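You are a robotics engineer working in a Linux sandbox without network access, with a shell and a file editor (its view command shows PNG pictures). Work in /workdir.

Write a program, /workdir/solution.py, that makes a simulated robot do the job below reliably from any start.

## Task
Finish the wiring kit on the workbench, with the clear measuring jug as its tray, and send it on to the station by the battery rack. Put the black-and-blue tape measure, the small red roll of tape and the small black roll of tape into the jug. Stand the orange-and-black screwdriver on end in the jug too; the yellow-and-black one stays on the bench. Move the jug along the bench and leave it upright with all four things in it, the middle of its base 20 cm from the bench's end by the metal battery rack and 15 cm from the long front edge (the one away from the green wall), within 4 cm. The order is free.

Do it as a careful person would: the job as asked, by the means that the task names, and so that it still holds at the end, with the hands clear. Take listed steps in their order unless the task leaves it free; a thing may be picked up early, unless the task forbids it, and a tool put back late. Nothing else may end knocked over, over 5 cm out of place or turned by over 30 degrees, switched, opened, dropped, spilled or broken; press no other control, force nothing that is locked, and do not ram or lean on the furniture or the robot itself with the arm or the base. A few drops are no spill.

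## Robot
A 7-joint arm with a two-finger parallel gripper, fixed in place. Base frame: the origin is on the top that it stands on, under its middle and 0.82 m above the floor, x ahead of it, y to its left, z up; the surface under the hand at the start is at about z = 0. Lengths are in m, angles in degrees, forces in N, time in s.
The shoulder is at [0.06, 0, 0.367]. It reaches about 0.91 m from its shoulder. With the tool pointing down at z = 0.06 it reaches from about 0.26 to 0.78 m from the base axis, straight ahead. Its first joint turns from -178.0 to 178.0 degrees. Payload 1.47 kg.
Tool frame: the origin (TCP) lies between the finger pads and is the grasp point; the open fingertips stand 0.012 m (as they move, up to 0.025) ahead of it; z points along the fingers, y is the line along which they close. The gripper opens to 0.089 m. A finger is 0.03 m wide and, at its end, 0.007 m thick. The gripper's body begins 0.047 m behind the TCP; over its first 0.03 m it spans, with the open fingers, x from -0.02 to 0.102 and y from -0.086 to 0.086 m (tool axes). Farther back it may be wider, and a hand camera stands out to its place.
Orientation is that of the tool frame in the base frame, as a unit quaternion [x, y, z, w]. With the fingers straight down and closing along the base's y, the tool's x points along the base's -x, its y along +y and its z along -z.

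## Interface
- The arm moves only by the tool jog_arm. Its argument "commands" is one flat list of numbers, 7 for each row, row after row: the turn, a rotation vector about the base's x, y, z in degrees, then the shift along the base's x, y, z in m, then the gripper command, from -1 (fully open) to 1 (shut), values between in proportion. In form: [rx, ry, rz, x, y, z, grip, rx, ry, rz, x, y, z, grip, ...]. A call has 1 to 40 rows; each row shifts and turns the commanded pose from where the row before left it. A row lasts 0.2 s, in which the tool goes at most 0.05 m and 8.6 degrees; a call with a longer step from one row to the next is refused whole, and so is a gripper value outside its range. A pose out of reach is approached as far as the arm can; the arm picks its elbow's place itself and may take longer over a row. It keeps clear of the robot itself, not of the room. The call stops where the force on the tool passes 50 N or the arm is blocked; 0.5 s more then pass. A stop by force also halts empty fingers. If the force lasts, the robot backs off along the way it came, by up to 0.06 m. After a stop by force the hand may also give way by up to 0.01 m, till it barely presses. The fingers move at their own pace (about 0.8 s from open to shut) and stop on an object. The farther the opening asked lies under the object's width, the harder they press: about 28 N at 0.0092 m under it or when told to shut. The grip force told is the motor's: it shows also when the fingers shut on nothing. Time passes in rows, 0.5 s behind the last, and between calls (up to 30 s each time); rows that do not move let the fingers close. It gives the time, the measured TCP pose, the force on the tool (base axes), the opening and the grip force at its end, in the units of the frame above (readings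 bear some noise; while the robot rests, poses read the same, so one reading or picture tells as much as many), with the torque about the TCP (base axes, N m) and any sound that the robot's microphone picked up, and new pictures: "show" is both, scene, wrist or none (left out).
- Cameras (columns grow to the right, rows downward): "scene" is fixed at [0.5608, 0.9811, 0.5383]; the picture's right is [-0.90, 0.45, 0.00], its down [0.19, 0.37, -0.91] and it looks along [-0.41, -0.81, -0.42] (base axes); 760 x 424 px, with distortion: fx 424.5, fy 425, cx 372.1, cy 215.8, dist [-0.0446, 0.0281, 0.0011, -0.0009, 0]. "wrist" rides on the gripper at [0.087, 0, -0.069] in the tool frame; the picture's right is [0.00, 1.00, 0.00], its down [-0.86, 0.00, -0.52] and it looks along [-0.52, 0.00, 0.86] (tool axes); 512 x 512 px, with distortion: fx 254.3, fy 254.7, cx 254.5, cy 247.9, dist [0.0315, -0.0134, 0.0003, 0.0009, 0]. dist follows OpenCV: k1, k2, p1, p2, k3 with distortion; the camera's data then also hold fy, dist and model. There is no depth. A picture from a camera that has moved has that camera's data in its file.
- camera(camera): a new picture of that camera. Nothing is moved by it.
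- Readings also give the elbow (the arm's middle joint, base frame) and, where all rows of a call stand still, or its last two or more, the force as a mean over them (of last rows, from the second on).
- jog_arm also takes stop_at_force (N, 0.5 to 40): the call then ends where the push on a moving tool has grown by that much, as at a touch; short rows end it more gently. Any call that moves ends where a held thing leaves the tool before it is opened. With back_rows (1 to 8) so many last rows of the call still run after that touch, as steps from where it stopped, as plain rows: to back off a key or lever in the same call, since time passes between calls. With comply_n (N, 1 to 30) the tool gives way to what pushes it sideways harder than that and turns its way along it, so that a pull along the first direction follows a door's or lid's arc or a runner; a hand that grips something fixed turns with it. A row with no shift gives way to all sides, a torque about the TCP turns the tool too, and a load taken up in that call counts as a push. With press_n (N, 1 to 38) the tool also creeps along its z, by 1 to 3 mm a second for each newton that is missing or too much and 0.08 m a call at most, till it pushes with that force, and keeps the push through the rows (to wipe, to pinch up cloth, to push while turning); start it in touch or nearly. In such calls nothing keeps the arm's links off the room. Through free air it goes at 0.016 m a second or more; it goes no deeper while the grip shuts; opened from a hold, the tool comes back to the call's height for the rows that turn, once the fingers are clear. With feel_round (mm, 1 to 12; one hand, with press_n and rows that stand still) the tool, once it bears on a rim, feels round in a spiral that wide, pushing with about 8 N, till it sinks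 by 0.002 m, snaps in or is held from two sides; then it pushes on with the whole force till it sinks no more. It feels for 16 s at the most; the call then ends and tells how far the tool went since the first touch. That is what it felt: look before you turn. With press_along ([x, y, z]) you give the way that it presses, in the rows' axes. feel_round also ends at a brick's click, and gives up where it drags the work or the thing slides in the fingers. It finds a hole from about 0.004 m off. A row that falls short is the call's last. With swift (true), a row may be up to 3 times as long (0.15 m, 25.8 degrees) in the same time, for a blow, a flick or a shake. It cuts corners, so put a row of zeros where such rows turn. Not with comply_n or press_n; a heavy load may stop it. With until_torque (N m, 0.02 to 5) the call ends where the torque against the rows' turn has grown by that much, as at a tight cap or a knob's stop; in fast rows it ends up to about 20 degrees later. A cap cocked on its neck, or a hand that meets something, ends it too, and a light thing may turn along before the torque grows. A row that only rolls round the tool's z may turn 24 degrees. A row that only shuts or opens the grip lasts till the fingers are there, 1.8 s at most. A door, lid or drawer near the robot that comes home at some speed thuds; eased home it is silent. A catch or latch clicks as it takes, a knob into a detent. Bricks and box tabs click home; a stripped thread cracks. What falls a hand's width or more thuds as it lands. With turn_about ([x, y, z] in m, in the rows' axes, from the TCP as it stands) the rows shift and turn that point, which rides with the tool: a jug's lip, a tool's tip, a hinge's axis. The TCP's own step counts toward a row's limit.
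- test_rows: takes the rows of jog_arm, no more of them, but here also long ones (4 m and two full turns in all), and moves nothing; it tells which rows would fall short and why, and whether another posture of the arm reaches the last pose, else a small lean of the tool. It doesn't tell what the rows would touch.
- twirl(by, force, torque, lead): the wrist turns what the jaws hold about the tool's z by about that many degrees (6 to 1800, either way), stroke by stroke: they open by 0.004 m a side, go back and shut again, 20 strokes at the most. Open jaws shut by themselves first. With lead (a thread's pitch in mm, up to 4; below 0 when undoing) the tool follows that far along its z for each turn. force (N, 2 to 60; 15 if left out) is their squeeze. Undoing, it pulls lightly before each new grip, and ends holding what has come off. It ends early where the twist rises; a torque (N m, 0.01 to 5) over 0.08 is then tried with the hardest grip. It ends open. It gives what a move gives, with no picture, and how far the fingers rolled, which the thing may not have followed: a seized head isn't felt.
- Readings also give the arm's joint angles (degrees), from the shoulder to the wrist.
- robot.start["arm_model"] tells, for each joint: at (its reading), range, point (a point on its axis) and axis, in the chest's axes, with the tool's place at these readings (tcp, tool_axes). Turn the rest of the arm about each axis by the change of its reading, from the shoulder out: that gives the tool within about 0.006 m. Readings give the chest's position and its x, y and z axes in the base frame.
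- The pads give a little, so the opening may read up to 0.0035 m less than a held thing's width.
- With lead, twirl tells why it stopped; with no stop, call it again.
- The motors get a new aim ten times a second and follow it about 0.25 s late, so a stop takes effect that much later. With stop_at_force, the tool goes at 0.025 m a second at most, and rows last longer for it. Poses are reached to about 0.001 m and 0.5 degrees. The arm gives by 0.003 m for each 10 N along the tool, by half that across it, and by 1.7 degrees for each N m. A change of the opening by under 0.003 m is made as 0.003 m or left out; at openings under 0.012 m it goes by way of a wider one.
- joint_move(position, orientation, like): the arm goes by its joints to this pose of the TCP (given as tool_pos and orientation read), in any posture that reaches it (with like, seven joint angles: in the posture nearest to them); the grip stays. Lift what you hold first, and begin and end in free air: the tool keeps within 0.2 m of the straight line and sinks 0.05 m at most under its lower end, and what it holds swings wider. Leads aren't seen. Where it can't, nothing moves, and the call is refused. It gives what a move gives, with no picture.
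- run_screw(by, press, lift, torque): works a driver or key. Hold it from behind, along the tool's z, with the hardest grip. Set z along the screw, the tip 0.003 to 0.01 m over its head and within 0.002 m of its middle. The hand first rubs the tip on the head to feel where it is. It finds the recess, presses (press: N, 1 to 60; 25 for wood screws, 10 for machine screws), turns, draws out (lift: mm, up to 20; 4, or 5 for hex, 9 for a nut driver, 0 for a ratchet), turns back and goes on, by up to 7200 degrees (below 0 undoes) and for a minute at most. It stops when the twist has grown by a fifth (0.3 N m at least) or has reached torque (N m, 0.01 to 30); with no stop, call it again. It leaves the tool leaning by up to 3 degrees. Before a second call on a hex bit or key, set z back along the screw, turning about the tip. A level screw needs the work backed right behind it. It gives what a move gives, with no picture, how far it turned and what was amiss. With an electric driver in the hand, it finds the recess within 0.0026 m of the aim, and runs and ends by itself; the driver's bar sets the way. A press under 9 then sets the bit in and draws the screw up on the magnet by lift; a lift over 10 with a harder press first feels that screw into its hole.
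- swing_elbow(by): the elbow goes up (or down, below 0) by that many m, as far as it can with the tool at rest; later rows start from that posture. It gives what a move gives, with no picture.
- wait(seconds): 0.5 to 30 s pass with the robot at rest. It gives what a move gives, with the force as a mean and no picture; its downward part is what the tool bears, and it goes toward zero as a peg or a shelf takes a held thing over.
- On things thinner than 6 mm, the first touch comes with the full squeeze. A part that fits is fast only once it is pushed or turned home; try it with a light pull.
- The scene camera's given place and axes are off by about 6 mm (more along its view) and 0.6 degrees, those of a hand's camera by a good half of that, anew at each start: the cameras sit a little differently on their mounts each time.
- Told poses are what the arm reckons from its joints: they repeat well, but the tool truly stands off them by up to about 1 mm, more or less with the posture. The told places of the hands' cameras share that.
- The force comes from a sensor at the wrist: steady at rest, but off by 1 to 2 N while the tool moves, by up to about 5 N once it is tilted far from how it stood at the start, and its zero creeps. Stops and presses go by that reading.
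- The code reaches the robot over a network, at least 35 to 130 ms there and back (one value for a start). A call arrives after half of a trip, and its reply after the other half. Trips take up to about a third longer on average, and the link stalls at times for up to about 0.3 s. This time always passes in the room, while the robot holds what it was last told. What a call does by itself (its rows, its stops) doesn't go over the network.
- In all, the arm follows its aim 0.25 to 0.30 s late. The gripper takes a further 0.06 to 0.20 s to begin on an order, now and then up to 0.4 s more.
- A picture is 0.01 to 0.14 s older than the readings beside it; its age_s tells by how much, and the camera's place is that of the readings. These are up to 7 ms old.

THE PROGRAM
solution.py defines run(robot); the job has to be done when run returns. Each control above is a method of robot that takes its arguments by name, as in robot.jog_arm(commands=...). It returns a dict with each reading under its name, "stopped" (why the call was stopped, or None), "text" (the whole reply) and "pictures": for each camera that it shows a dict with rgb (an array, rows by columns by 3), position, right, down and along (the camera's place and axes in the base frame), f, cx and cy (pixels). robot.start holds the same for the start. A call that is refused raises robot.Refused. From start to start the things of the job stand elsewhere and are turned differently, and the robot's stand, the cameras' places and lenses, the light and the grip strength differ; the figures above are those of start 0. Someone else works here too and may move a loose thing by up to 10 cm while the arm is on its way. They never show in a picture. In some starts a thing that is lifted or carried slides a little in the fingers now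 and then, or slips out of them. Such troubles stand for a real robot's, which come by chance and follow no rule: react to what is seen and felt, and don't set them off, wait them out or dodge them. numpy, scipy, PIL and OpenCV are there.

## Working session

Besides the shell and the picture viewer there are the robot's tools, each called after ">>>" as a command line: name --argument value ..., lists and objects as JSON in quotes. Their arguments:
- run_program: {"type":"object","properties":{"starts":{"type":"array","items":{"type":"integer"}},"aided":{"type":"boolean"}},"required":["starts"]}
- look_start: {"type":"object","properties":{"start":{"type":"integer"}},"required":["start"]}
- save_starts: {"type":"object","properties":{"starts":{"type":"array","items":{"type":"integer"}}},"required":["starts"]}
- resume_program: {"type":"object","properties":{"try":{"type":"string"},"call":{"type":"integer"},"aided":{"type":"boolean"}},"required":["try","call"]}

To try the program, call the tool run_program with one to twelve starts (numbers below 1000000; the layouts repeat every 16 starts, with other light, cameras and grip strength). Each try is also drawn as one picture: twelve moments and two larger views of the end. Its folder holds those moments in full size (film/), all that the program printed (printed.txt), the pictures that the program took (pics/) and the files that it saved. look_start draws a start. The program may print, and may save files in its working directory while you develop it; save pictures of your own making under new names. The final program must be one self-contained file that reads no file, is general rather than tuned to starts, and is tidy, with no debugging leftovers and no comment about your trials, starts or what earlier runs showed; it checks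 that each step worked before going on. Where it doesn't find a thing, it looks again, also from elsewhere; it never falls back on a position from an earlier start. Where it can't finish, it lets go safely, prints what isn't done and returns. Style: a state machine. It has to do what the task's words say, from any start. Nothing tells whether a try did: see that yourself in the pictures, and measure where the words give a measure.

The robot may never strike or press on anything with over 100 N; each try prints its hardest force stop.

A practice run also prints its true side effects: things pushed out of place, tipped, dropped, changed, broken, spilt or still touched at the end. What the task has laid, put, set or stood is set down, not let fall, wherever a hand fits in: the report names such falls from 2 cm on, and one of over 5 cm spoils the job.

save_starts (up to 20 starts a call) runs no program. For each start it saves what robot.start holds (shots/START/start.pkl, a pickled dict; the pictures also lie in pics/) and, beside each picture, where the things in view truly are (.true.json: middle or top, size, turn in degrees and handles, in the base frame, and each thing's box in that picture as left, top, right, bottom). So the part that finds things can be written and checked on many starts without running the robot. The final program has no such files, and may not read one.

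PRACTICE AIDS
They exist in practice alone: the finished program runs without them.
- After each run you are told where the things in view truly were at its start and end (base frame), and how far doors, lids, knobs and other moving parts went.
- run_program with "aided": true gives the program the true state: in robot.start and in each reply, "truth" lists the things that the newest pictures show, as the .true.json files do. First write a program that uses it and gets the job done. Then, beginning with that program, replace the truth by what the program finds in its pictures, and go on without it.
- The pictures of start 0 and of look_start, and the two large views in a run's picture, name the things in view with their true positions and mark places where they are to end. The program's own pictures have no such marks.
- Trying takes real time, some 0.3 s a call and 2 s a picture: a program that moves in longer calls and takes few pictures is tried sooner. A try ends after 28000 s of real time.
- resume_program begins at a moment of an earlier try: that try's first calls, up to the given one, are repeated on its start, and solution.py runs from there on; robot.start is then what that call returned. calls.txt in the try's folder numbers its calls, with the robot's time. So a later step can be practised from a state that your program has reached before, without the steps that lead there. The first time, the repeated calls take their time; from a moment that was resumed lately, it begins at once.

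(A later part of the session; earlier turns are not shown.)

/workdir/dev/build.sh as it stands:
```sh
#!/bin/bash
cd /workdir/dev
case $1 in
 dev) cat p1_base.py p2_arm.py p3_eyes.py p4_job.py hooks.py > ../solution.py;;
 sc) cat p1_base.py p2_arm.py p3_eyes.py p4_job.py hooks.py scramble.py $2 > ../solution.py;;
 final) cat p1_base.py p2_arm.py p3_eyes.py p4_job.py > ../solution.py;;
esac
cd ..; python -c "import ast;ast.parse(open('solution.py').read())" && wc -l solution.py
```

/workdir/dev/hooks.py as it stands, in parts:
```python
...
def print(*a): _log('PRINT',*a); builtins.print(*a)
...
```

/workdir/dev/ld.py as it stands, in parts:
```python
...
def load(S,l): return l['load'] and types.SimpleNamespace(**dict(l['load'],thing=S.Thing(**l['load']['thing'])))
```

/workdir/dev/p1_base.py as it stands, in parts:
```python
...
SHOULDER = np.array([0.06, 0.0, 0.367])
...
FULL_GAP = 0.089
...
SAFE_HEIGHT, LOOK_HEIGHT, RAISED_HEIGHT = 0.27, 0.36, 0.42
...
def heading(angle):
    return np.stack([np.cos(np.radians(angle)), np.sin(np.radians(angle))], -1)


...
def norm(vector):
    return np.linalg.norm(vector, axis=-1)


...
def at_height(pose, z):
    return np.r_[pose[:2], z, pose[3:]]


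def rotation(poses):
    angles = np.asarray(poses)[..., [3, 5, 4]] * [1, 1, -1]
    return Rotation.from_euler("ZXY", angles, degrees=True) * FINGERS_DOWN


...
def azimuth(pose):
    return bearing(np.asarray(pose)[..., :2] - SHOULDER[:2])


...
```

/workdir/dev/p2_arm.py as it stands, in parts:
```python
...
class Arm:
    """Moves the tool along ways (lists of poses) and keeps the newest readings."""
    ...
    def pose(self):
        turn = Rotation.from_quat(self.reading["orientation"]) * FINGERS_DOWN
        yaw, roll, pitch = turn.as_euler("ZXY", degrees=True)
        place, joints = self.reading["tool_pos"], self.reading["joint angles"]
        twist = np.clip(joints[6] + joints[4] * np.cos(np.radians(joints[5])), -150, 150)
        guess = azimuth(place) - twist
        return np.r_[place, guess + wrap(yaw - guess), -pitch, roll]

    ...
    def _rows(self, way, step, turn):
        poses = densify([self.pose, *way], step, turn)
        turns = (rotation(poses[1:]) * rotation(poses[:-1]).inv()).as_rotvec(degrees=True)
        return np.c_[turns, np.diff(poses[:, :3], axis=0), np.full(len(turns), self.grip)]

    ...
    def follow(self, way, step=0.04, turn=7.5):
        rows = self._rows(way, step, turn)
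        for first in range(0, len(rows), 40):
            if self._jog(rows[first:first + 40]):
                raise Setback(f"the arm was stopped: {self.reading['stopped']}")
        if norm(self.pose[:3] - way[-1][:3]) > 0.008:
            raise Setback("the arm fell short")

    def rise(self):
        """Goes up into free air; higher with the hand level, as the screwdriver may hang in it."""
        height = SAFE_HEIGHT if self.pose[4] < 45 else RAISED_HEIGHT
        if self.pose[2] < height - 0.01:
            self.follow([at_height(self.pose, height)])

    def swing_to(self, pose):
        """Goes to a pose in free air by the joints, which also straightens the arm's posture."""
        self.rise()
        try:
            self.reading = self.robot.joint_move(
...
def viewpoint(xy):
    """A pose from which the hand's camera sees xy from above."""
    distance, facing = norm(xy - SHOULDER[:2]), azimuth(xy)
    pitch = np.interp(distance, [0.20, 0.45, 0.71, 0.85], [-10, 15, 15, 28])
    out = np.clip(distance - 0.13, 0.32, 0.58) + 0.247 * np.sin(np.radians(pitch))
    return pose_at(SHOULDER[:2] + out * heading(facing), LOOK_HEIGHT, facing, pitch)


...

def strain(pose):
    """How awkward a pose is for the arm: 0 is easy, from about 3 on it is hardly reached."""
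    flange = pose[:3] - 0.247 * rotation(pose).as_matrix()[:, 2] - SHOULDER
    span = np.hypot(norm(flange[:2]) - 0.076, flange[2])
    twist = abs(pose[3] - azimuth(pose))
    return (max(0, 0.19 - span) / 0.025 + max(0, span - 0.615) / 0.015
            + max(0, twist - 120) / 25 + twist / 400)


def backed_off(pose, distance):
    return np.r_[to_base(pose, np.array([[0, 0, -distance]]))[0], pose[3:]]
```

>>> run_program --starts '[208,209,210,211,212,213,214,215]'

```text
start 208: the program ran to its end; ended at 213 s after 140 calls; force stops 0; side effects: none; picture: runs/018_start208/film.png
truly, at the start (base frame, m): tape measure middle [0.232, 0.523, 0.033], turned 99.0 degrees; measuring jug middle [0.28, 0.095, 0.073], turned 67.0 degrees; insulating tape middle [0.383, 0.363, 0.01], turned -119.0 degrees; insulating tape middle [0.371, 0.484, 0.01], turned 168.0 degrees; cross screwdriver middle [0.3, -0.299, 0.015], turned -89.0 degrees; workbench top [0.0, -0.13, 0.0], turned 90.0 degrees; red post cover middle [-0.204, 0.299, 0.188], turned 0.0 degrees; black inverter clamp middle [0.11, 0.429, 0.007], turned 90.0 degrees; wing nut of the black inverter clamp middle [0.127, 0.4, 0.008], turned to 0.0 degrees (shut 0.0, open 180.0); wing nut of the right black link clamp middle [0.048, 0.341, 0.008], turned to -0.0 degrees (shut 0.0, open 180.0); wing nut of the right red link clamp middle [0.118, 0.341, 0.008], turned to -0.0 degrees (shut 0.0, open 180.0); right black link clamp middle [0.065, 0.311, 0.007], turned -90.0 degrees; red inverter lead middle [-0.116, 0.413, 0.007]; black inverter lead middle [-0.042, 0.611, 0.006]; right red link clamp middle [0.135, 0.311, 0.007], turned -90.0 degrees; red inverter clamp middle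 [-0.151, 0.51, 0.007], turned 0.0 degrees
truly, at the end (base frame, m): tape measure middle [0.273, 0.614, 0.075], turned 74.0 degrees; measuring jug middle [0.283, 0.624, 0.073], turned 41.0 degrees; insulating tape middle [0.272, 0.623, 0.032], turned -148.0 degrees; insulating tape middle [0.274, 0.615, 0.013], turned 136.0 degrees; cross screwdriver middle [0.29, 0.582, 0.1], turned 42.0 degrees; workbench top [0.0, -0.13, 0.0], turned 90.0 degrees; black inverter clamp middle [0.11, 0.429, 0.007], turned 90.0 degrees; wing nut of the black inverter clamp middle [0.127, 0.4, 0.008], turned to 0.0 degrees (shut 0.0, open 180.0); wing nut of the right red link clamp middle [0.118, 0.341, 0.008], turned to -0.0 degrees (shut 0.0, open 180.0); spanner middle [0.094, 0.735, 0.004], turned 155.0 degrees; right red link clamp middle [0.135, 0.311, 0.007], turned -90.0 degrees
truly, parts that move: wing nut of the black inverter clamp turns from 0 (shut) to 180 (open) degrees: 0 at the start, 0 to 0 on the way, 0 at the end; wing nut of the right black link clamp turns from 0 (shut) to 180 (open) degrees: -0 at the start, -0 to -0 on the way, -0 at the end; wing nut of the right red link clamp turns from 0 (shut) to 180 (open) degrees: -0 at the start, -0 to -0 on the way, -0 at the end; multimeter dial turns from -50 (shut) to 50 (open) degrees: 0 at the start, 0 to 0 on the way, 0 at the end; wing nut of the left red link clamp turns from 0 (shut) to 180 (open) degrees: 0 at the start, 0 to 0 on the way, 0 at the end; wing nut of the left black link clamp turns from 0 (shut) to 180 (open) degrees: 0 at the start, 0 to 0 on the way, 0 at the end; right bench drawer slides from 0 (shut) to 360 (open) mm: 0 at the start, 0 to 0 on the way, 0 at the end; middle bench drawer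 slides from 0 (shut) to 360 (open) mm: 0 at the start, 0 to 0 on the way, 0 at the end
Done: the jug stands at its place with all four things in it.

start 209: the program ran to its end; ended at 199 s after 119 calls; force stops 0; side effects: none; picture: runs/018_start209/film.png
truly, at the start (base frame, m): tape measure middle [0.183, 0.501, 0.033], turned -169.0 degrees; measuring jug middle [0.269, 0.07, 0.073], turned -16.0 degrees; insulating tape middle [0.263, 0.321, 0.01], turned 4.0 degrees; insulating tape middle [0.27, 0.591, 0.01], turned -146.0 degrees; cross screwdriver middle [0.245, -0.314, 0.015], turned 1.0 degrees; right red link clamp middle [0.135, 0.311, 0.007], turned -90.0 degrees; wing nut of the right red link clamp middle [0.118, 0.341, 0.008], turned to -0.0 degrees (shut 0.0, open 180.0); wing nut of the black inverter clamp middle [0.127, 0.399, 0.008], turned to 0.0 degrees (shut 0.0, open 180.0); black inverter clamp middle [0.11, 0.429, 0.007], turned 90.0 degrees; right black link clamp middle [0.065, 0.311, 0.007], turned -90.0 degrees; wing nut of the right black link clamp middle [0.048, 0.341, 0.008], turned to -0.0 degrees (shut 0.0, open 180.0); red meter probe middle [-0.029, 0.239, 0.008], turned 144.0 degrees
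truly, at the end (base frame, m): tape measure middle [0.268, 0.622, 0.075], turned -89.0 degrees; measuring jug middle [0.279, 0.633, 0.073], turned 62.0 degrees; insulating tape middle [0.27, 0.632, 0.032], turned 86.0 degrees; insulating tape middle [0.269, 0.629, 0.013], turned -60.0 degrees; cross screwdriver middle [0.289, 0.59, 0.099], turned 55.0 degrees; black inverter clamp middle [0.11, 0.429, 0.007], turned 90.0 degrees; wing nut of the black inverter clamp middle [0.127, 0.399, 0.008], turned to 0.0 degrees (shut 0.0, open 180.0); spanner middle [0.094, 0.735, 0.004], turned 155.0 degrees; wing nut of the right red link clamp middle [0.118, 0.341, 0.008], turned to -0.0 degrees (shut 0.0, open 180.0); right red link clamp middle [0.135, 0.311, 0.007], turned -90.0 degrees
truly, parts that move: wing nut of the right red link clamp turns from 0 (shut) to 180 (open) degrees: -0 at the start, -0 to -0 on the way, -0 at the end; wing nut of the black inverter clamp turns from 0 (shut) to 180 (open) degrees: 0 at the start, 0 to 0 on the way, 0 at the end; wing nut of the right black link clamp turns from 0 (shut) to 180 (open) degrees: -0 at the start, -0 to -0 on the way, -0 at the end; multimeter dial turns from -50 (shut) to 50 (open) degrees: 0 at the start, 0 to 0 on the way, 0 at the end; wing nut of the left red link clamp turns from 0 (shut) to 180 (open) degrees: 0 at the start, 0 to 0 on the way, 0 at the end; wing nut of the left black link clamp turns from 0 (shut) to 180 (open) degrees: 0 at the start, 0 to 0 on the way, 0 at the end; right bench drawer slides from 0 (shut) to 360 (open) mm: 0 at the start, 0 to 0 on the way, 0 at the end; middle bench drawer slides from 0 (shut) to 360 (open) mm: 0 at the start, 0 to 0 on the way, 0 at the end
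Done: the jug stands at its place with all four things in it.

start 210: the program ran to its end; ended at 263 s after 178 calls; force stops 0; side effects: none; picture: runs/018_start210/film.png
truly, at the start (base frame, m): tape measure middle [0.275, 0.245, 0.033], turned -76.0 degrees; measuring jug middle [0.317, 0.074, 0.073], turned 92.0 degrees; insulating tape middle [0.37, 0.399, 0.01], turned 139.0 degrees; insulating tape middle [0.277, 0.511, 0.01], turned 91.0 degrees; cross screwdriver middle [0.206, -0.2, 0.015], turned 90.0 degrees; workbench top [0.0, -0.13, 0.0], turned 90.0 degrees; red post cover middle [-0.204, 0.299, 0.188], turned 0.0 degrees; wing nut of the right black link clamp middle [0.048, 0.341, 0.008], turned to -0.0 degrees (shut 0.0, open 180.0); right black link clamp middle [0.065, 0.311, 0.007], turned -90.0 degrees; wing nut of the right red link clamp middle [0.118, 0.341, 0.008], turned to -0.0 degrees (shut 0.0, open 180.0)
truly, at the end (base frame, m): tape measure middle [0.284, 0.612, 0.075], turned -121.0 degrees; measuring jug middle [0.285, 0.623, 0.073], turned 54.0 degrees; insulating tape middle [0.284, 0.609, 0.032], turned 94.0 degrees; insulating tape middle [0.284, 0.605, 0.013], turned 44.0 degrees; cross screwdriver middle [0.246, 0.595, 0.096], turned 88.0 degrees; workbench top [0.0, -0.13, 0.0], turned 90.0 degrees; black inverter clamp middle [0.11, 0.429, 0.007], turned 90.0 degrees; wing nut of the black inverter clamp middle [0.127, 0.4, 0.008], turned to 0.0 degrees (shut 0.0, open 180.0); wing nut of the right red link clamp middle [0.118, 0.341, 0.008], turned to -0.0 degrees (shut 0.0, open 180.0); spanner middle [0.094, 0.735, 0.004], turned 155.0 degrees; right red link clamp middle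 [0.135, 0.311, 0.007], turned -90.0 degrees
truly, parts that move: wing nut of the right black link clamp turns from 0 (shut) to 180 (open) degrees: -0 at the start, -0 to -0 on the way, -0 at the end; wing nut of the right red link clamp turns from 0 (shut) to 180 (open) degrees: -0 at the start, -0 to -0 on the way, -0 at the end; wing nut of the black inverter clamp turns from 0 (shut) to 180 (open) degrees: 0 at the start, 0 to 0 on the way, 0 at the end; multimeter dial turns from -50 (shut) to 50 (open) degrees: 0 at the start, 0 to 0 on the way, 0 at the end; wing nut of the left red link clamp turns from 0 (shut) to 180 (open) degrees: 0 at the start, 0 to 0 on the way, 0 at the end; wing nut of the left black link clamp turns from 0 (shut) to 180 (open) degrees: 0 at the start, 0 to 0 on the way, 0 at the end; right bench drawer slides from 0 (shut) to 360 (open) mm: 0 at the start, 0 to 0 on the way, 0 at the end; middle bench drawer slides from 0 (shut) to 360 (open) mm: 0 at the start, 0 to 0 on the way, 0 at the end
Setback: the fingers met something on the way to the black roll
Setback: the tape measure isn't between the fingers
Setback: the tape measure isn't where it was
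Done: the jug stands at its place with all four things in it.

start 211: the program ran to its end; ended at 182 s after 115 calls; force stops 0; side effects: none; picture: runs/018_start211/film.png
truly, at the start (base frame, m): tape measure middle [0.337, 0.754, 0.033], turned -84.0 degrees; measuring jug middle [0.352, 0.059, 0.073], turned -179.0 degrees; insulating tape middle [0.356, 0.248, 0.01], turned -10.0 degrees; insulating tape middle [0.377, 0.59, 0.01], turned 143.0 degrees; cross screwdriver middle [0.224, -0.309, 0.015], turned 94.0 degrees; red post cover middle [-0.204, 0.299, 0.188], turned 0.0 degrees; black inverter clamp middle [0.11, 0.429, 0.007], turned 90.0 degrees; wing nut of the black inverter clamp middle [0.127, 0.4, 0.008], turned to 0.0 degrees (shut 0.0, open 180.0); wing nut of the right black link clamp middle [0.048, 0.341, 0.008], turned to -0.0 degrees (shut 0.0, open 180.0); wing nut of the right red link clamp middle [0.118, 0.341, 0.008], turned to -0.0 degrees (shut 0.0, open 180.0); right black link clamp middle [0.065, 0.311, 0.007], turned -90.0 degrees; right red link clamp middle [0.135, 0.311, 0.007], turned -90.0 degrees; red inverter lead middle [-0.116, 0.413, 0.007]; black inverter lead middle [-0.042, 0.611, 0.006]; red inverter clamp middle [-0.151, 0.51, 0.007], turned 0.0 degrees; red meter probe middle [-0.029, 0.239, 0.008], turned 144.0 degrees
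truly, at the end (base frame, m): tape measure middle [0.281, 0.608, 0.075], turned -111.0 degrees; measuring jug middle [0.266, 0.624, 0.073], turned 147.0 degrees; insulating tape middle [0.28, 0.617, 0.032], turned -41.0 degrees; insulating tape middle [0.28, 0.61, 0.013], turned 104.0 degrees; cross screwdriver middle [0.245, 0.598, 0.101], turned 107.0 degrees; black inverter clamp middle [0.11, 0.429, 0.007], turned 90.0 degrees; wing nut of the black inverter clamp middle [0.127, 0.4, 0.008], turned to 0.0 degrees (shut 0.0, open 180.0); wing nut of the right red link clamp middle [0.118, 0.341, 0.008], turned to -0.0 degrees (shut 0.0, open 180.0); spanner middle [0.094, 0.735, 0.004], turned 155.0 degrees; right red link clamp middle [0.135, 0.311, 0.007], turned -90.0 degrees
truly, parts that move: wing nut of the black inverter clamp turns from 0 (shut) to 180 (open) degrees: 0 at the start, 0 to 0 on the way, 0 at the end; wing nut of the right black link clamp turns from 0 (shut) to 180 (open) degrees: -0 at the start, -0 to -0 on the way, -0 at the end; wing nut of the right red link clamp turns from 0 (shut) to 180 (open) degrees: -0 at the start, -0 to -0 on the way, -0 at the end; multimeter dial turns from -50 (shut) to 50 (open) degrees: 0 at the start, 0 to 0 on the way, 0 at the end; wing nut of the left red link clamp turns from 0 (shut) to 180 (open) degrees: 0 at the start, 0 to 0 on the way, 0 at the end; wing nut of the left black link clamp turns from 0 (shut) to 180 (open) degrees: 0 at the start, 0 to 0 on the way, 0 at the end; right bench drawer slides from 0 (shut) to 360 (open) mm: 0 at the start, 0 to 0 on the way, 0 at the end; middle bench drawer slides from 0 (shut) to 360 (open) mm: 0 at the start, 0 to 0 on the way, 0 at the end
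Done: the jug stands at its place with all four things in it.

start 212: the program ran to its end; ended at 194 s after 122 calls; force stops 0; side effects: none; picture: runs/018_start212/film.png
truly, at the start (base frame, m): tape measure middle [0.244, 0.36, 0.033], turned 23.0 degrees; measuring jug middle [0.255, 0.108, 0.073], turned 85.0 degrees; insulating tape middle [0.388, 0.143, 0.01], turned 43.0 degrees; insulating tape middle [0.295, 0.483, 0.01], turned 107.0 degrees; cross screwdriver middle [0.267, -0.396, 0.015], turned -10.0 degrees
truly, at the end (base frame, m): tape measure middle [0.278, 0.624, 0.075], turned 36.0 degrees; measuring jug middle [0.275, 0.636, 0.073], turned 100.0 degrees; insulating tape middle [0.284, 0.627, 0.032], turned 56.0 degrees; cross screwdriver middle [0.256, 0.641, 0.105], turned 120.0 degrees; black inverter clamp middle [0.11, 0.429, 0.007], turned 90.0 degrees; wing nut of the black inverter clamp middle [0.127, 0.4, 0.008], turned to 0.0 degrees (shut 0.0, open 180.0); spanner middle [0.094, 0.735, 0.004], turned 155.0 degrees; wing nut of the right red link clamp middle [0.118, 0.341, 0.008], turned to -0.0 degrees (shut 0.0, open 180.0); right red link clamp middle [0.135, 0.311, 0.007], turned -90.0 degrees
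truly, parts that move: wing nut of the black inverter clamp turns from 0 (shut) to 180 (open) degrees: 0 at the start, 0 to 0 on the way, 0 at the end; wing nut of the right red link clamp turns from 0 (shut) to 180 (open) degrees: -0 at the start, -0 to -0 on the way, -0 at the end; wing nut of the right black link clamp turns from 0 (shut) to 180 (open) degrees: -0 at the start, -0 to -0 on the way, -0 at the end; multimeter dial turns from -50 (shut) to 50 (open) degrees: 0 at the start, 0 to 0 on the way, 0 at the end; wing nut of the left red link clamp turns from 0 (shut) to 180 (open) degrees: 0 at the start, 0 to 0 on the way, 0 at the end; wing nut of the left black link clamp turns from 0 (shut) to 180 (open) degrees: 0 at the start, 0 to 0 on the way, 0 at the end; right bench drawer slides from 0 (shut) to 360 (open) mm: 0 at the start, 0 to 0 on the way, 0 at the end; middle bench drawer slides from 0 (shut) to 360 (open) mm: 0 at the start, 0 to 0 on the way, 0 at the end
Done: the jug stands at its place with all four things in it.

start 213: the program ran to its end; ended at 186 s after 114 calls; force stops 0; side effects: none; picture: runs/018_start213/film.png
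truly, at the start (base frame, m): tape measure middle [0.327, 0.336, 0.033], turned 139.0 degrees; measuring jug middle [0.354, 0.035, 0.073], turned -90.0 degrees; insulating tape middle [0.401, 0.216, 0.01], turned -87.0 degrees; insulating tape middle [0.255, 0.542, 0.01], turned -14.0 degrees; cross screwdriver middle [0.325, -0.377, 0.015], turned 178.0 degrees; wing nut of the black inverter clamp middle [0.127, 0.399, 0.008], turned to 0.0 degrees (shut 0.0, open 180.0); black inverter clamp middle [0.11, 0.429, 0.007], turned 90.0 degrees; wing nut of the right red link clamp middle [0.118, 0.341, 0.008], turned to -0.0 degrees (shut 0.0, open 180.0); right red link clamp middle [0.135, 0.311, 0.007], turned -90.0 degrees; wing nut of the right black link clamp middle [0.048, 0.341, 0.008], turned to -0.0 degrees (shut 0.0, open 180.0); right black link clamp middle [0.065, 0.311, 0.007], turned -90.0 degrees
truly, at the end (base frame, m): tape measure middle [0.273, 0.611, 0.075], turned 60.0 degrees; measuring jug middle [0.261, 0.612, 0.073], turned -151.0 degrees; insulating tape middle [0.276, 0.619, 0.032], turned -146.0 degrees; insulating tape middle [0.274, 0.617, 0.013], turned -75.0 degrees; cross screwdriver middle [0.241, 0.612, 0.099], turned 84.0 degrees; black inverter clamp middle [0.11, 0.429, 0.007], turned 90.0 degrees; wing nut of the black inverter clamp middle [0.127, 0.399, 0.008], turned to 0.0 degrees (shut 0.0, open 180.0); wing nut of the right red link clamp middle [0.118, 0.341, 0.008], turned to -0.0 degrees (shut 0.0, open 180.0); spanner middle [0.094, 0.735, 0.004], turned 155.0 degrees; right red link clamp middle [0.135, 0.311, 0.007], turned -90.0 degrees
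truly, parts that move: wing nut of the black inverter clamp turns from 0 (shut) to 180 (open) degrees: 0 at the start, 0 to 0 on the way, 0 at the end; wing nut of the right red link clamp turns from 0 (shut) to 180 (open) degrees: -0 at the start, -0 to -0 on the way, -0 at the end; wing nut of the right black link clamp turns from 0 (shut) to 180 (open) degrees: -0 at the start, -0 to -0 on the way, -0 at the end; multimeter dial turns from -50 (shut) to 50 (open) degrees: 0 at the start, 0 to 0 on the way, 0 at the end; wing nut of the left red link clamp turns from 0 (shut) to 180 (open) degrees: 0 at the start, 0 to 0 on the way, 0 at the end; wing nut of the left black link clamp turns from 0 (shut) to 180 (open) degrees: 0 at the start, 0 to 0 on the way, 0 at the end; right bench drawer slides from 0 (shut) to 360 (open) mm: 0 at the start, 0 to 0 on the way, 0 at the end; middle bench drawer slides from 0 (shut) to 360 (open) mm: 0 at the start, 0 to 0 on the way, 0 at the end
Done: the jug stands at its place with all four things in it.

start 214: the program ran to its end; ended at 299 s after 189 calls; force stops 0; side effects: none; picture: runs/018_start214/film.png
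truly, at the start (base frame, m): tape measure middle [0.309, 0.399, 0.033], turned -65.0 degrees; measuring jug middle [0.24, 0.102, 0.073], turned 18.0 degrees; insulating tape middle [0.286, 0.259, 0.01], turned 165.0 degrees; insulating tape middle [0.176, 0.619, 0.01], turned 78.0 degrees; cross screwdriver middle [0.201, -0.136, 0.015], turned -98.0 degrees; workbench top [-0.05, -0.13, 0.0], turned 90.0 degrees
truly, at the end (base frame, m): tape measure middle [0.228, 0.625, 0.075], turned -103.0 degrees; measuring jug middle [0.235, 0.634, 0.073], turned 51.0 degrees; insulating tape middle [0.232, 0.63, 0.032], turned -135.0 degrees; insulating tape middle [0.23, 0.631, 0.013], turned 104.0 degrees; cross screwdriver middle [0.192, 0.614, 0.098], turned 93.0 degrees; workbench top [-0.05, -0.13, 0.0], turned 90.0 degrees; black inverter clamp middle [0.06, 0.429, 0.007], turned 90.0 degrees; wing nut of the black inverter clamp middle [0.077, 0.399, 0.008], turned to 0.0 degrees (shut 0.0, open 180.0); spanner middle [0.044, 0.735, 0.004], turned 155.0 degrees; wing nut of the right red link clamp middle [0.068, 0.341, 0.008], turned to -0.0 degrees (shut 0.0, open 180.0); right red link clamp middle [0.085, 0.311, 0.007], turned -90.0 degrees
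truly, parts that move: wing nut of the right red link clamp turns from 0 (shut) to 180 (open) degrees: -0 at the start, -0 to -0 on the way, -0 at the end; wing nut of the black inverter clamp turns from 0 (shut) to 180 (open) degrees: 0 at the start, 0 to 0 on the way, 0 at the end; wing nut of the right black link clamp turns from 0 (shut) to 180 (open) degrees: -0 at the start, -0 to -0 on the way, -0 at the end; wing nut of the left red link clamp turns from 0 (shut) to 180 (open) degrees: 0 at the start, 0 to 0 on the way, 0 at the end; multimeter dial turns from -50 (shut) to 50 (open) degrees: 0 at the start, 0 to 0 on the way, 0 at the end; wing nut of the left black link clamp turns from 0 (shut) to 180 (open) degrees: 0 at the start, 0 to 0 on the way, 0 at the end; right bench drawer slides from 0 (shut) to 360 (open) mm: 0 at the start, 0 to 0 on the way, 0 at the end; middle bench drawer slides from 0 (shut) to 360 (open) mm: 0 at the start, 0 to 0 on the way, 0 at the end
Setback: the arm was stopped: stopped in row 9: the held thing left the tool; the commanded pose is now the measured one
Setback: the fingers met something on the way to the red roll
Setback: the arm fell short
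Setback: the arm fell short
Setback: the arm fell short
Setback: the arm was stopped: stopped in row 9: the held thing left the tool; the commanded pose is now the measured one
Done: the jug stands at its place with all four things in it.

start 215: the program ran to its end; ended at 242 s after 161 calls; force stops 0; side effects: none; picture: runs/018_start215/film.png
truly, at the start (base frame, m): tape measure middle [0.23, 0.382, 0.033], turned -97.0 degrees; measuring jug middle [0.35, 0.058, 0.073], turned -170.0 degrees; insulating tape middle [0.307, 0.293, 0.01], turned 173.0 degrees; insulating tape middle [0.392, 0.542, 0.01], turned -23.0 degrees; cross screwdriver middle [0.249, -0.196, 0.015], turned 133.0 degrees; workbench top [0.0, -0.18, 0.0], turned 90.0 degrees
truly, at the end (base frame, m): tape measure middle [0.271, 0.562, 0.075], turned -101.0 degrees; measuring jug middle [0.258, 0.566, 0.073], turned -171.0 degrees; insulating tape middle [0.276, 0.566, 0.032], turned 177.0 degrees; insulating tape middle [0.272, 0.562, 0.013], turned -22.0 degrees; cross screwdriver middle [0.239, 0.56, 0.098], turned 91.0 degrees; workbench top [0.0, -0.18, 0.0], turned 90.0 degrees; black inverter clamp middle [0.11, 0.379, 0.007], turned 90.0 degrees; wing nut of the black inverter clamp middle [0.127, 0.35, 0.008], turned to 0.0 degrees (shut 0.0, open 180.0); spanner middle [0.094, 0.685, 0.004], turned 155.0 degrees; wing nut of the right red link clamp middle [0.118, 0.291, 0.008], turned to -0.0 degrees (shut 0.0, open 180.0); right red link clamp middle [0.135, 0.261, 0.007], turned -90.0 degrees
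truly, parts that move: wing nut of the black inverter clamp turns from 0 (shut) to 180 (open) degrees: 0 at the start, 0 to 0 on the way, 0 at the end; wing nut of the right red link clamp turns from 0 (shut) to 180 (open) degrees: -0 at the start, -0 to -0 on the way, -0 at the end; wing nut of the right black link clamp turns from 0 (shut) to 180 (open) degrees: -0 at the start, -0 to -0 on the way, -0 at the end; wing nut of the left red link clamp turns from 0 (shut) to 180 (open) degrees: 0 at the start, 0 to 0 on the way, 0 at the end; multimeter dial turns from -50 (shut) to 50 (open) degrees: 0 at the start, 0 to 0 on the way, 0 at the end; wing nut of the left black link clamp turns from 0 (shut) to 180 (open) degrees: 0 at the start, 0 to 0 on the way, 0 at the end; right bench drawer slides from 0 (shut) to 360 (open) mm: 0 at the start, 0 to 0 on the way, 0 at the end; middle bench drawer slides from 0 (shut) to 360 (open) mm: 0 at the start, 0 to 0 on the way, 0 at the end
Setback: the screwdriver has shifted in the fingers
Done: the jug stands at its place with all four things in it.
```

```bash
cd /workdir; cat runs/018_start214/printed.txt; ls runs/018_start214 runs/018_start214/pics | head -80; cut -c1-260 runs/018_start214/calls.txt | sed -n 1,110p
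```

```text
Setback: the arm was stopped: stopped in row 9: the held thing left the tool; the commanded pose is now the measured one
Setback: the fingers met something on the way to the red roll
Setback: the arm fell short
Setback: the arm fell short
Setback: the arm fell short
Setback: the arm was stopped: stopped in row 9: the held thing left the tool; the commanded pose is now the measured one
Done: the jug stands at its place with all four things in it.
runs/018_start214:
calls.txt
film
film.png
pics
printed.txt
solution.py

runs/018_start214/pics:
000_scene.json
000_scene.png
000_wrist.json
000_wrist.png
002_wrist.json
002_wrist.png
005_wrist.json
005_wrist.png
007_wrist.json
007_wrist.png
009_wrist.json
009_wrist.png
012_wrist.json
012_wrist.png
014_wrist.json
014_wrist.png
019_wrist.json
019_wrist.png
022_wrist.json
022_wrist.png
032_wrist.json
032_wrist.png
034_wrist.json
034_wrist.png
039_wrist.json
039_wrist.png
042_wrist.json
042_wrist.png
047_wrist.json
047_wrist.png
051_wrist.json
051_wrist.png
056_wrist.json
056_wrist.png
058_wrist.json
058_wrist.png
063_wrist.json
063_wrist.png
071_wrist.json
071_wrist.png
073_wrist.json
073_wrist.png
078_wrist.json
078_wrist.png
080_wrist.json
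080_wrist.png
085_wrist.json
085_wrist.png
088_wrist.json
088_wrist.png
092_wrist.json
092_wrist.png
097_wrist.json
097_wrist.png
099_wrist.json
099_wrist.png
104_wrist.json
104_wrist.png
106_wrist.json
106_wrist.png
111_wrist.json
111_wrist.png
115_wrist.json
115_wrist.png
119_wrist.json
119_wrist.png
121_wrist.json
121_wrist.png
126_wrist.json
126_wrist.png
149_wrist.json
1 3.7 s joint_move
2 3.8 s camera
3 5.9 s joint_move
4 6.0 s camera
5 7.8 s joint_move
6 7.9 s camera
7 10.0 s joint_move
8 10.1 s camera
9 17.5 s joint_move
10 17.6 s camera
11 20.8 s joint_move
12 20.9 s camera
13 23.3 s test_rows
14 25.6 s jog_arm
15 27.3 s jog_arm
16 27.4 s camera
17 31.6 s jog_arm
18 31.7 s camera
19 33.8 s jog_arm
20 34.3 s test_rows
21 36.7 s jog_arm
22 38.0 s wait
23 39.6 s jog_arm
24 40.7 s jog_arm
25 42.1 s joint_move
26 42.2 s camera
27 44.3 s joint_move
28 44.4 s camera
29 46.3 s test_rows
30 48.6 s jog_arm
31 49.9 s jog_arm
32 50.1 s camera
33 54.2 s jog_arm
34 54.4 s camera
35 56.7 s jog_arm
36 57.1 s test_rows
37 61.2 s jog_arm
38 61.3 s camera
39 66.2 s jog_arm
40 67.5 s wait
41 67.6 s camera
42 69.4 s jog_arm
43 70.9 s jog_arm
44 72.9 s joint_move
45 73.0 s camera
46 74.8 s joint_move
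47 75.0 s camera
48 76.8 s test_rows
49 79.1 s jog_arm
50 80.4 s jog_arm
51 80.5 s camera
52 84.7 s jog_arm
53 85.9 s wait
54 87.1 s jog_arm
55 88.8 s jog_arm
56 89.9 s joint_move
57 90.0 s camera
58 92.6 s joint_move
59 92.7 s camera
60 94.7 s test_rows
61 98.2 s jog_arm
62 99.0 s jog_arm
63 99.1 s camera
64 103.1 s jog_arm
65 103.3 s camera
66 105.4 s jog_arm
67 105.9 s test_rows
68 108.8 s jog_arm
69 108.9 s camera
70 109.6 s test_rows
71 110.7 s jog_arm
72 110.8 s camera
73 114.9 s jog_arm
74 116.1 s wait
75 116.2 s camera
76 118.0 s jog_arm
77 119.5 s jog_arm
78 121.0 s joint_move
79 121.1 s camera
80 123.2 s joint_move
81 123.3 s camera
82 124.5 s test_rows
83 128.0 s jog_arm
84 128.9 s jog_arm
85 129.0 s camera
86 133.2 s jog_arm
87 133.3 s camera
88 135.0 s jog_arm
89 135.5 s test_rows
90 139.3 s jog_arm
91 139.4 s camera
92 145.5 s jog_arm
93 146.8 s wait
94 146.8 s camera
95 148.7 s jog_arm
96 150.2 s jog_arm
97 151.6 s joint_move
98 151.7 s camera
99 153.0 s joint_move
100 153.1 s camera
101 153.7 s test_rows
102 156.5 s jog_arm
103 157.8 s jog_arm
104 157.9 s camera
105 162.2 s jog_arm
106 163.4 s jog_arm
107 163.6 s test_rows
108 164.8 s wait
109 166.1 s jog_arm
110 167.3 s wait
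```

View /workdir/runs/018_start214/film.png

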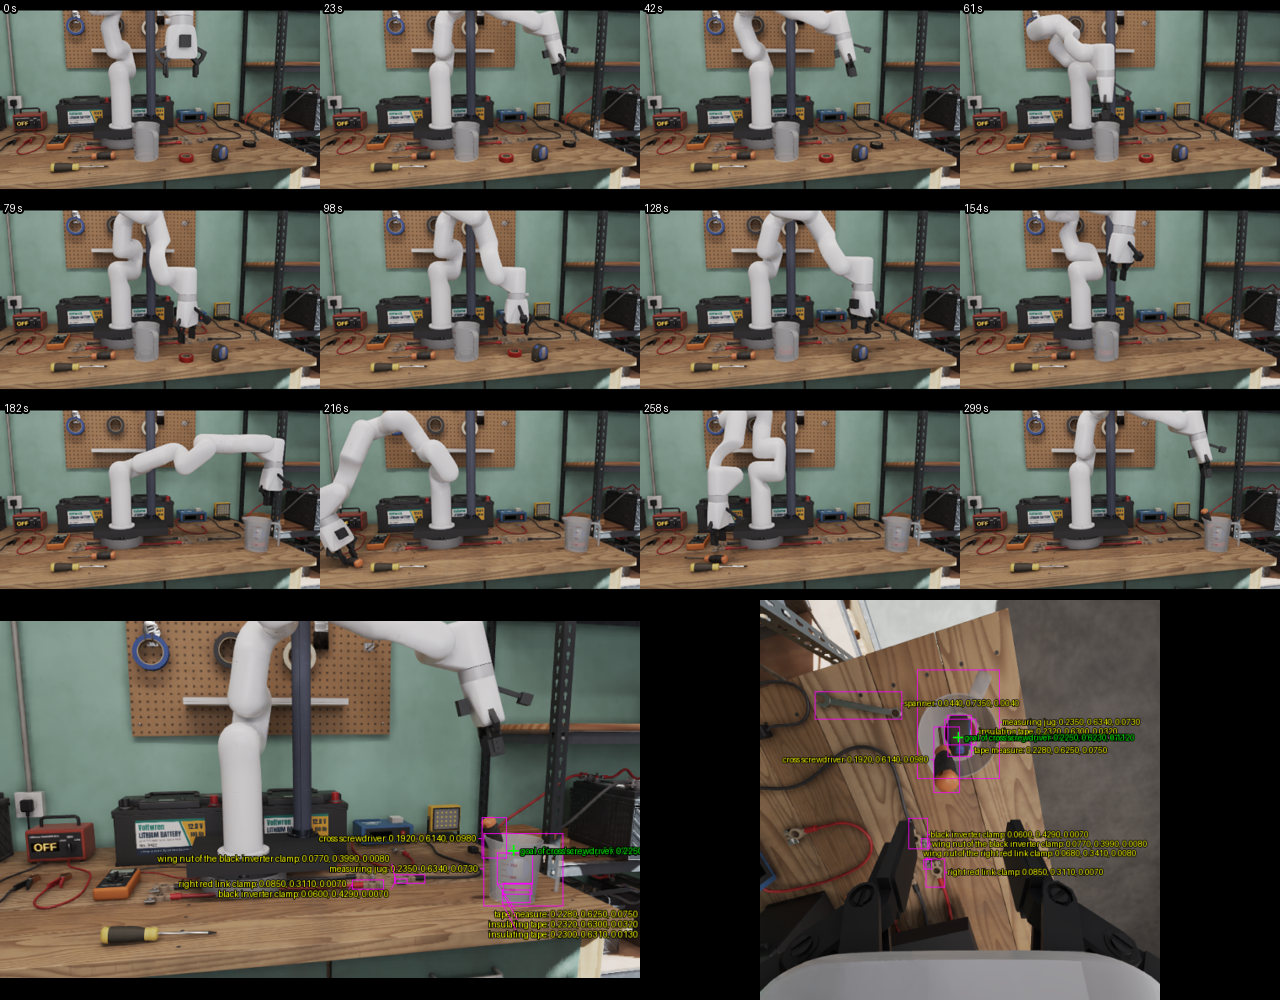

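```bash
cd /workdir; cut -c1-260 runs/018_start214/calls.txt | sed -n 110,190p; ls runs/018_start214/pics | grep png | tail -18; for f in runs/018_start214/pics/1[12]*_wrist.json runs/018_start214/pics/1[45]*_wrist.json; do python -c "
import json,sys;d=json.load(open('$f'));print('$f'[-14:],[round(x,3) for x in d['position']],[round(x,2) for x in d['along']])"; done
```

```text
110 167.3 s wait
111 173.1 s jog_arm
112 174.3 s wait
113 176.2 s jog_arm
114 178.1 s jog_arm
115 180.2 s jog_arm
116 181.3 s jog_arm
117 182.5 s wait
118 183.4 s jog_arm
119 184.7 s wait
120 185.5 s jog_arm
121 186.7 s wait
122 187.8 s jog_arm
123 190.7 s joint_move
124 190.8 s camera
125 193.2 s joint_move
126 193.3 s camera
127 194.6 s test_rows
128 198.1 s jog_arm
129 199.3 s jog_arm
130 199.4 s camera
131 203.6 s jog_arm
132 204.8 s jog_arm
133 205.2 s test_rows
134 206.4 s wait
135 208.3 s jog_arm
136 211.4 s jog_arm
137 212.6 s wait
138 215.6 s jog_arm
139 216.9 s jog_arm
140 218.2 s jog_arm
141 219.8 s jog_arm
142 221.8 s joint_move
143 221.9 s camera
144 223.3 s test_rows
145 229.0 s jog_arm
146 230.1 s jog_arm
147 230.2 s camera
148 231.0 s test_rows
149 231.9 s jog_arm
150 232.7 s jog_arm
151 232.8 s camera
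152 237.2 s jog_arm
153 238.6 s jog_arm
154 238.7 s test_rows
155 240.9 s jog_arm
156 242.2 s wait
157 243.6 s jog_arm
158 245.1 s jog_arm
159 246.3 s jog_arm
160 248.6 s joint_move
161 248.7 s camera
162 251.6 s joint_move
163 251.7 s camera
164 253.1 s test_rows
165 258.4 s jog_arm
166 259.7 s jog_arm
167 259.8 s camera
168 260.8 s test_rows
169 261.7 s jog_arm
170 262.5 s jog_arm
171 262.6 s camera
172 267.1 s jog_arm
173 268.4 s jog_arm
174 268.5 s test_rows
175 272.9 s jog_arm
176 274.4 s jog_arm
177 276.6 s joint_move
178 276.7 s camera
179 280.6 s joint_move
180 280.7 s test_rows
181 282.6 s jog_arm
182 282.7 s camera
183 291.2 s jog_arm
184 291.3 s camera
185 292.7 s jog_arm
186 294.1 s jog_arm
187 296.2 s jog_arm
188 299.3 s joint_move
189 299.4 s camera
115_wrist.png
119_wrist.png
121_wrist.png
126_wrist.png
149_wrist.png
152_wrist.png
156_wrist.png
171_wrist.png
176_wrist.png
180_wrist.png
191_wrist.png
193_wrist.png
198_wrist.png
202_wrist.png
210_wrist.png
214_wrist.png
217_wrist.png
222_wrist.png
111_wrist.json [0.305, 0.163, 0.297] [-0.51, -0.42, -0.75]
115_wrist.json [0.305, 0.164, 0.172] [-0.5, -0.42, -0.76]
119_wrist.json [0.384, 0.19, 0.413] [-0.57, -0.33, -0.75]
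121_wrist.json [0.384, 0.19, 0.413] [-0.57, -0.33, -0.75]
126_wrist.json [0.334, 0.129, 0.285] [-0.5, 0.14, -0.85]
149_wrist.json [0.429, -0.065, 0.412] [-0.65, 0.11, -0.75]
152_wrist.json [0.334, -0.255, 0.412] [-0.48, 0.45, -0.75]
156_wrist.json [0.231, -0.225, 0.152] [-0.09, 0.74, -0.67]
```

```bash
cd /workdir; cat dev/p1_base.py dev/p2_arm.py > solution.py; cat >> solution.py <<'E'

def run(robot):
    arm = Arm(robot)
    arm.grip = 1 - 2 * arm.gap / FULL_GAP
    np.set_printoptions(precision=3, suppress=True)
    print(arm.pose, strain(arm.pose), arm.reading["joint angles"])
    for goal in (backed_off(arm.pose, 0.05), None, None, None, None):
        goal = at_height(arm.pose, 0.27) if goal is None else goal
        print("goal", goal, strain(goal))
        print(robot.test_rows(commands=arm._rows([goal], 0.3, 30).ravel().tolist())["text"])
        try:
            arm.follow([goal])
        except Setback as s:
            print(s)
        print(arm.pose, arm.reading["joint angles"], arm.reading["text"][:300])
E
```

```text
(no output)
```

>>> resume_program --try "018_start214" --call 114

```text
start 214: the program ran to its end; ended at 184 s after 10 calls; force stops 0; side effects: none; picture: runs/019_start214/film.png
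truly, at the start (base frame, m): tape measure middle [0.309, 0.399, 0.033], turned -65.0 degrees; measuring jug middle [0.24, 0.102, 0.073], turned 18.0 degrees; insulating tape middle [0.286, 0.259, 0.01], turned 165.0 degrees; insulating tape middle [0.176, 0.619, 0.01], turned 78.0 degrees; cross screwdriver middle [0.201, -0.136, 0.015], turned -98.0 degrees; workbench top [-0.05, -0.13, 0.0], turned 90.0 degrees
truly, at the end (base frame, m): tape measure middle [0.228, 0.625, 0.075], turned -103.0 degrees; measuring jug middle [0.235, 0.635, 0.073], turned 51.0 degrees; insulating tape middle [0.232, 0.631, 0.032], turned -135.0 degrees; insulating tape middle [0.23, 0.631, 0.013], turned 104.0 degrees; cross screwdriver middle [0.201, -0.136, 0.015], turned -98.0 degrees; workbench top [-0.05, -0.13, 0.0], turned 90.0 degrees; spanner middle [0.044, 0.735, 0.004], turned 155.0 degrees; black inverter clamp middle [0.06, 0.429, 0.007], turned 90.0 degrees; wing nut of the black inverter clamp middle [0.077, 0.399, 0.008], turned to 0.0 degrees (shut 0.0, open 180.0); black inverter lead middle [-0.092, 0.611, 0.006]; wing nut of the right red link clamp middle [0.068, 0.341, 0.008], turned to -0.0 degrees (shut 0.0, open 180.0)
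truly, parts that move: wing nut of the black inverter clamp turns from 0 (shut) to 180 (open) degrees: 0 at the start, 0 to 0 on the way, 0 at the end; wing nut of the left red link clamp turns from 0 (shut) to 180 (open) degrees: 0 at the start, 0 to 0 on the way, 0 at the end; multimeter dial turns from -50 (shut) to 50 (open) degrees: 0 at the start, 0 to 0 on the way, 0 at the end; wing nut of the left black link clamp turns from 0 (shut) to 180 (open) degrees: 0 at the start, 0 to 0 on the way, 0 at the end; right bench drawer slides from 0 (shut) to 360 (open) mm: 0 at the start, 0 to 0 on the way, 0 at the end; middle bench drawer slides from 0 (shut) to 360 (open) mm: 0 at the start, 0 to 0 on the way, 0 at the end; wing nut of the right red link clamp turns from 0 (shut) to 180 (open) degrees: -0 at the start, -0 to -0 on the way, -0 at the end
bout the base axes)
the arm fell short
[ 0.215  0.682  0.235  8.147 -0.024 -3.56 ] [73.7, 69.1, 18.4, 24.2, -18.2, 91.2, 73.0] time_s: 181.4
tool_pos: [0.2153, 0.6817, 0.2355]
orientation: [0.997, 0.071, 0.002, 0.031]
wrist_force: [-0.1, -0.3, 0.0]
moment: [0.02, 0.01, 0.0]
finger_gap: 0.0218
grasp_force: 0.2
joint angles: [73.7, 69.1, 18.4, 24.2, -18.2, 91.2, 73.0]
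elbow: [0.1259, 0.284, 0.4251]
out of reach, approached as
goal [ 0.215  0.682  0.27   8.147 -0.024 -3.56 ] 2.82876106592036
would fall short: row 1 (row 1: the arm is stretched; short by 0.028 m and 0.0 degrees; no clear posture reaches the last pose from here; it does with the tool turned by [15.0, 2.0, 0.0] degrees about the base axes)
the arm fell short
[ 0.215  0.68   0.242  8.147 -0.024 -3.56 ] [73.9, 68.9, 18.2, 23.4, -18.0, 92.2, 72.9] time_s: 182.4
tool_pos: [0.2153, 0.6804, 0.2417]
orientation: [0.997, 0.071, 0.002, 0.031]
wrist_force: [0.1, -0.2, -0.3]
moment: [0.01, 0.02, 0.0]
finger_gap: 0.0218
grasp_force: 0.1
joint angles: [73.9, 68.9, 18.2, 23.4, -18.0, 92.2, 72.9]
elbow: [0.1249, 0.284, 0.4259]
out of reach, approached as
goal [ 0.215  0.68   0.27   8.147 -0.024 -3.56 ] 2.7463009121971185
would fall short: row 1 (row 1: the arm is stretched; short by 0.019 m and 0.0 degrees; no clear posture reaches the last pose from here; it does with the tool turned by [15.0, 2.0, 0.0] degrees about the base axes)
the arm fell short
[ 0.215  0.678  0.251  8.148 -0.032 -3.674] [73.9, 68.1, 18.1, 23.4, -17.8, 93.1, 72.9] time_s: 183.4
tool_pos: [0.2149, 0.6781, 0.2507]
orientation: [0.997, 0.071, 0.002, 0.032]
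wrist_force: [0.1, -0.1, -0.2]
moment: [0.0, 0.02, 0.0]
finger_gap: 0.0218
grasp_force: 0.1
joint angles: [73.9, 68.1, 18.1, 23.4, -17.8, 93.1, 72.9]
elbow: [0.1251, 0.2839, 0.43]
out of reach, approached as f
goal [ 0.215  0.678  0.27   8.148 -0.032 -3.674] 2.625116676985551
would fall short: row 1 (row 1: the arm is stretched; short by 0.01 m and 0.0 degrees; no clear posture reaches the last pose from here; it does with the tool turned by [15.0, 2.0, 0.0] degrees about the base axes)
the arm fell short
[ 0.215  0.677  0.26   8.033 -0.012 -3.446] [73.9, 67.3, 18.0, 23.3, -17.6, 93.7, 72.8] time_s: 184.4
tool_pos: [0.215, 0.6774, 0.26]
orientation: [0.997, 0.07, 0.002, 0.03]
wrist_force: [0.3, -0.3, 0.0]
moment: [0.03, 0.05, 0.0]
finger_gap: 0.0218
grasp_force: 0.0
joint angles: [73.9, 67.3, 18.0, 23.3, -17.6, 93.7, 72.8]
elbow: [0.125, 0.2829, 0.434]
out of reach, approached as far as
```

```bash
cd /workdir; python - <<'E'
p='dev/p2_arm.py'
s=open(p).read()
old='''        """Goes up into free air; higher with the hand level, as the screwdriver may hang in it."""
        height = SAFE_HEIGHT if self.pose[4] < 45 else RAISED_HEIGHT
        if self.pose[2] < height - 0.01:
            self.follow([at_height(self.pose, height)])
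'''
new='''        """Goes up into free air; higher with the hand level, as the screwdriver may hang in it.

        Where the arm would be stretched, the hand draws in on the way.
        """
        top = at_height(self.pose, SAFE_HEIGHT if self.pose[4] < 45 else RAISED_HEIGHT)
        if self.pose[2] < top[2] - 0.01:
            top[:2] -= max(0, arm_span(top) - 0.63) * heading(azimuth(top))
            self.follow([top])
'''
assert old in s
s=s.replace(old,new)
old='''def strain(pose):
    """How awkward a pose is for the arm: 0 is easy, from about 3 on it is hardly reached."""
    flange = pose[:3] - 0.247 * rotation(pose).as_matrix()[:, 2] - SHOULDER
    span = np.hypot(norm(flange[:2]) - 0.076, flange[2])
    twist = abs(pose[3] - azimuth(pose))
'''
new='''def arm_span(pose):
    """The distance from the shoulder to the wrist; the stretched arm spans 0.645."""
    flange = pose[:3] - 0.247 * rotation(pose).as_matrix()[:, 2] - SHOULDER
    return np.hypot(norm(flange[:2]) - 0.076, flange[2])


def strain(pose):
    """How awkward a pose is for the arm: 0 is easy, from about 3 on it is hardly reached."""
    span, twist = arm_span(pose), abs(pose[3] - azimuth(pose))
'''
assert old in s
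s=s.replace(old,new)
open(p,'w').write(s)
E
cat dev/p1_base.py dev/p2_arm.py > solution.py; cat >> solution.py <<'E'

def run(robot):
    arm = Arm(robot)
    arm.grip = 1 - 2 * arm.gap / FULL_GAP
    np.set_printoptions(precision=3, suppress=True)
    print(arm.pose, arm_span(arm.pose))
    arm.follow([backed_off(arm.pose, 0.05)], step=0.02)
    print(arm.pose, arm_span(arm.pose))
    arm.rise()
    print(arm.pose, arm_span(arm.pose), arm.reading["joint angles"])
    arm.swing_to(viewpoint(np.array([0.22, 0.62])))
    print(arm.pose)
E
```

```text
(no output)
```

>>> resume_program --try "018_start214" --call 114

```text
start 214: the program ran to its end; ended at 185 s after 3 calls; force stops 0; side effects: none; picture: runs/020_start214/film.png
truly, at the start (base frame, m): tape measure middle [0.309, 0.399, 0.033], turned -65.0 degrees; measuring jug middle [0.24, 0.102, 0.073], turned 18.0 degrees; insulating tape middle [0.286, 0.259, 0.01], turned 165.0 degrees; insulating tape middle [0.176, 0.619, 0.01], turned 78.0 degrees; cross screwdriver middle [0.201, -0.136, 0.015], turned -98.0 degrees; workbench top [-0.05, -0.13, 0.0], turned 90.0 degrees
truly, at the end (base frame, m): tape measure middle [0.228, 0.625, 0.075], turned -103.0 degrees; measuring jug middle [0.235, 0.635, 0.073], turned 51.0 degrees; insulating tape middle [0.232, 0.631, 0.032], turned -135.0 degrees; insulating tape middle [0.23, 0.631, 0.013], turned 104.0 degrees; cross screwdriver middle [0.201, -0.136, 0.015], turned -98.0 degrees; workbench top [-0.05, -0.13, 0.0], turned 90.0 degrees; black inverter clamp middle [0.06, 0.429, 0.007], turned 90.0 degrees; wing nut of the black inverter clamp middle [0.077, 0.399, 0.008], turned to 0.0 degrees (shut 0.0, open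 180.0); spanner middle [0.044, 0.735, 0.004], turned 155.0 degrees; right red link clamp middle [0.085, 0.311, 0.007], turned -90.0 degrees
truly, parts that move: wing nut of the black inverter clamp turns from 0 (shut) to 180 (open) degrees: 0 at the start, 0 to 0 on the way, 0 at the end; right bench drawer slides from 0 (shut) to 360 (open) mm: 0 at the start, 0 to 0 on the way, 0 at the end; wing nut of the right red link clamp turns from 0 (shut) to 180 (open) degrees: -0 at the start, -0 to -0 on the way, -0 at the end; wing nut of the right black link clamp turns from 0 (shut) to 180 (open) degrees: -0 at the start, -0 to -0 on the way, -0 at the end
[ 0.217  0.678  0.136  8.154 -0.187 -4.237] 0.6377058759846317
[ 0.216  0.682  0.183  8.148 -0.032 -3.674] 0.6415014128275509
[ 0.21   0.658  0.268  8.148 -0.04  -3.789] 0.631214939437289 [65.5, 54.5, 27.7, 48.0, -23.3, 85.2, 78.0]
[ 0.204  0.556  0.359 75.65  15.079 -0.068]
```

```bash
cd /workdir; dev/build.sh final; awk 'length>100{print FILENAME": "FNR}' solution.py; cp solution.py dev/final_v2.py
```

```text
1405 solution.py
```

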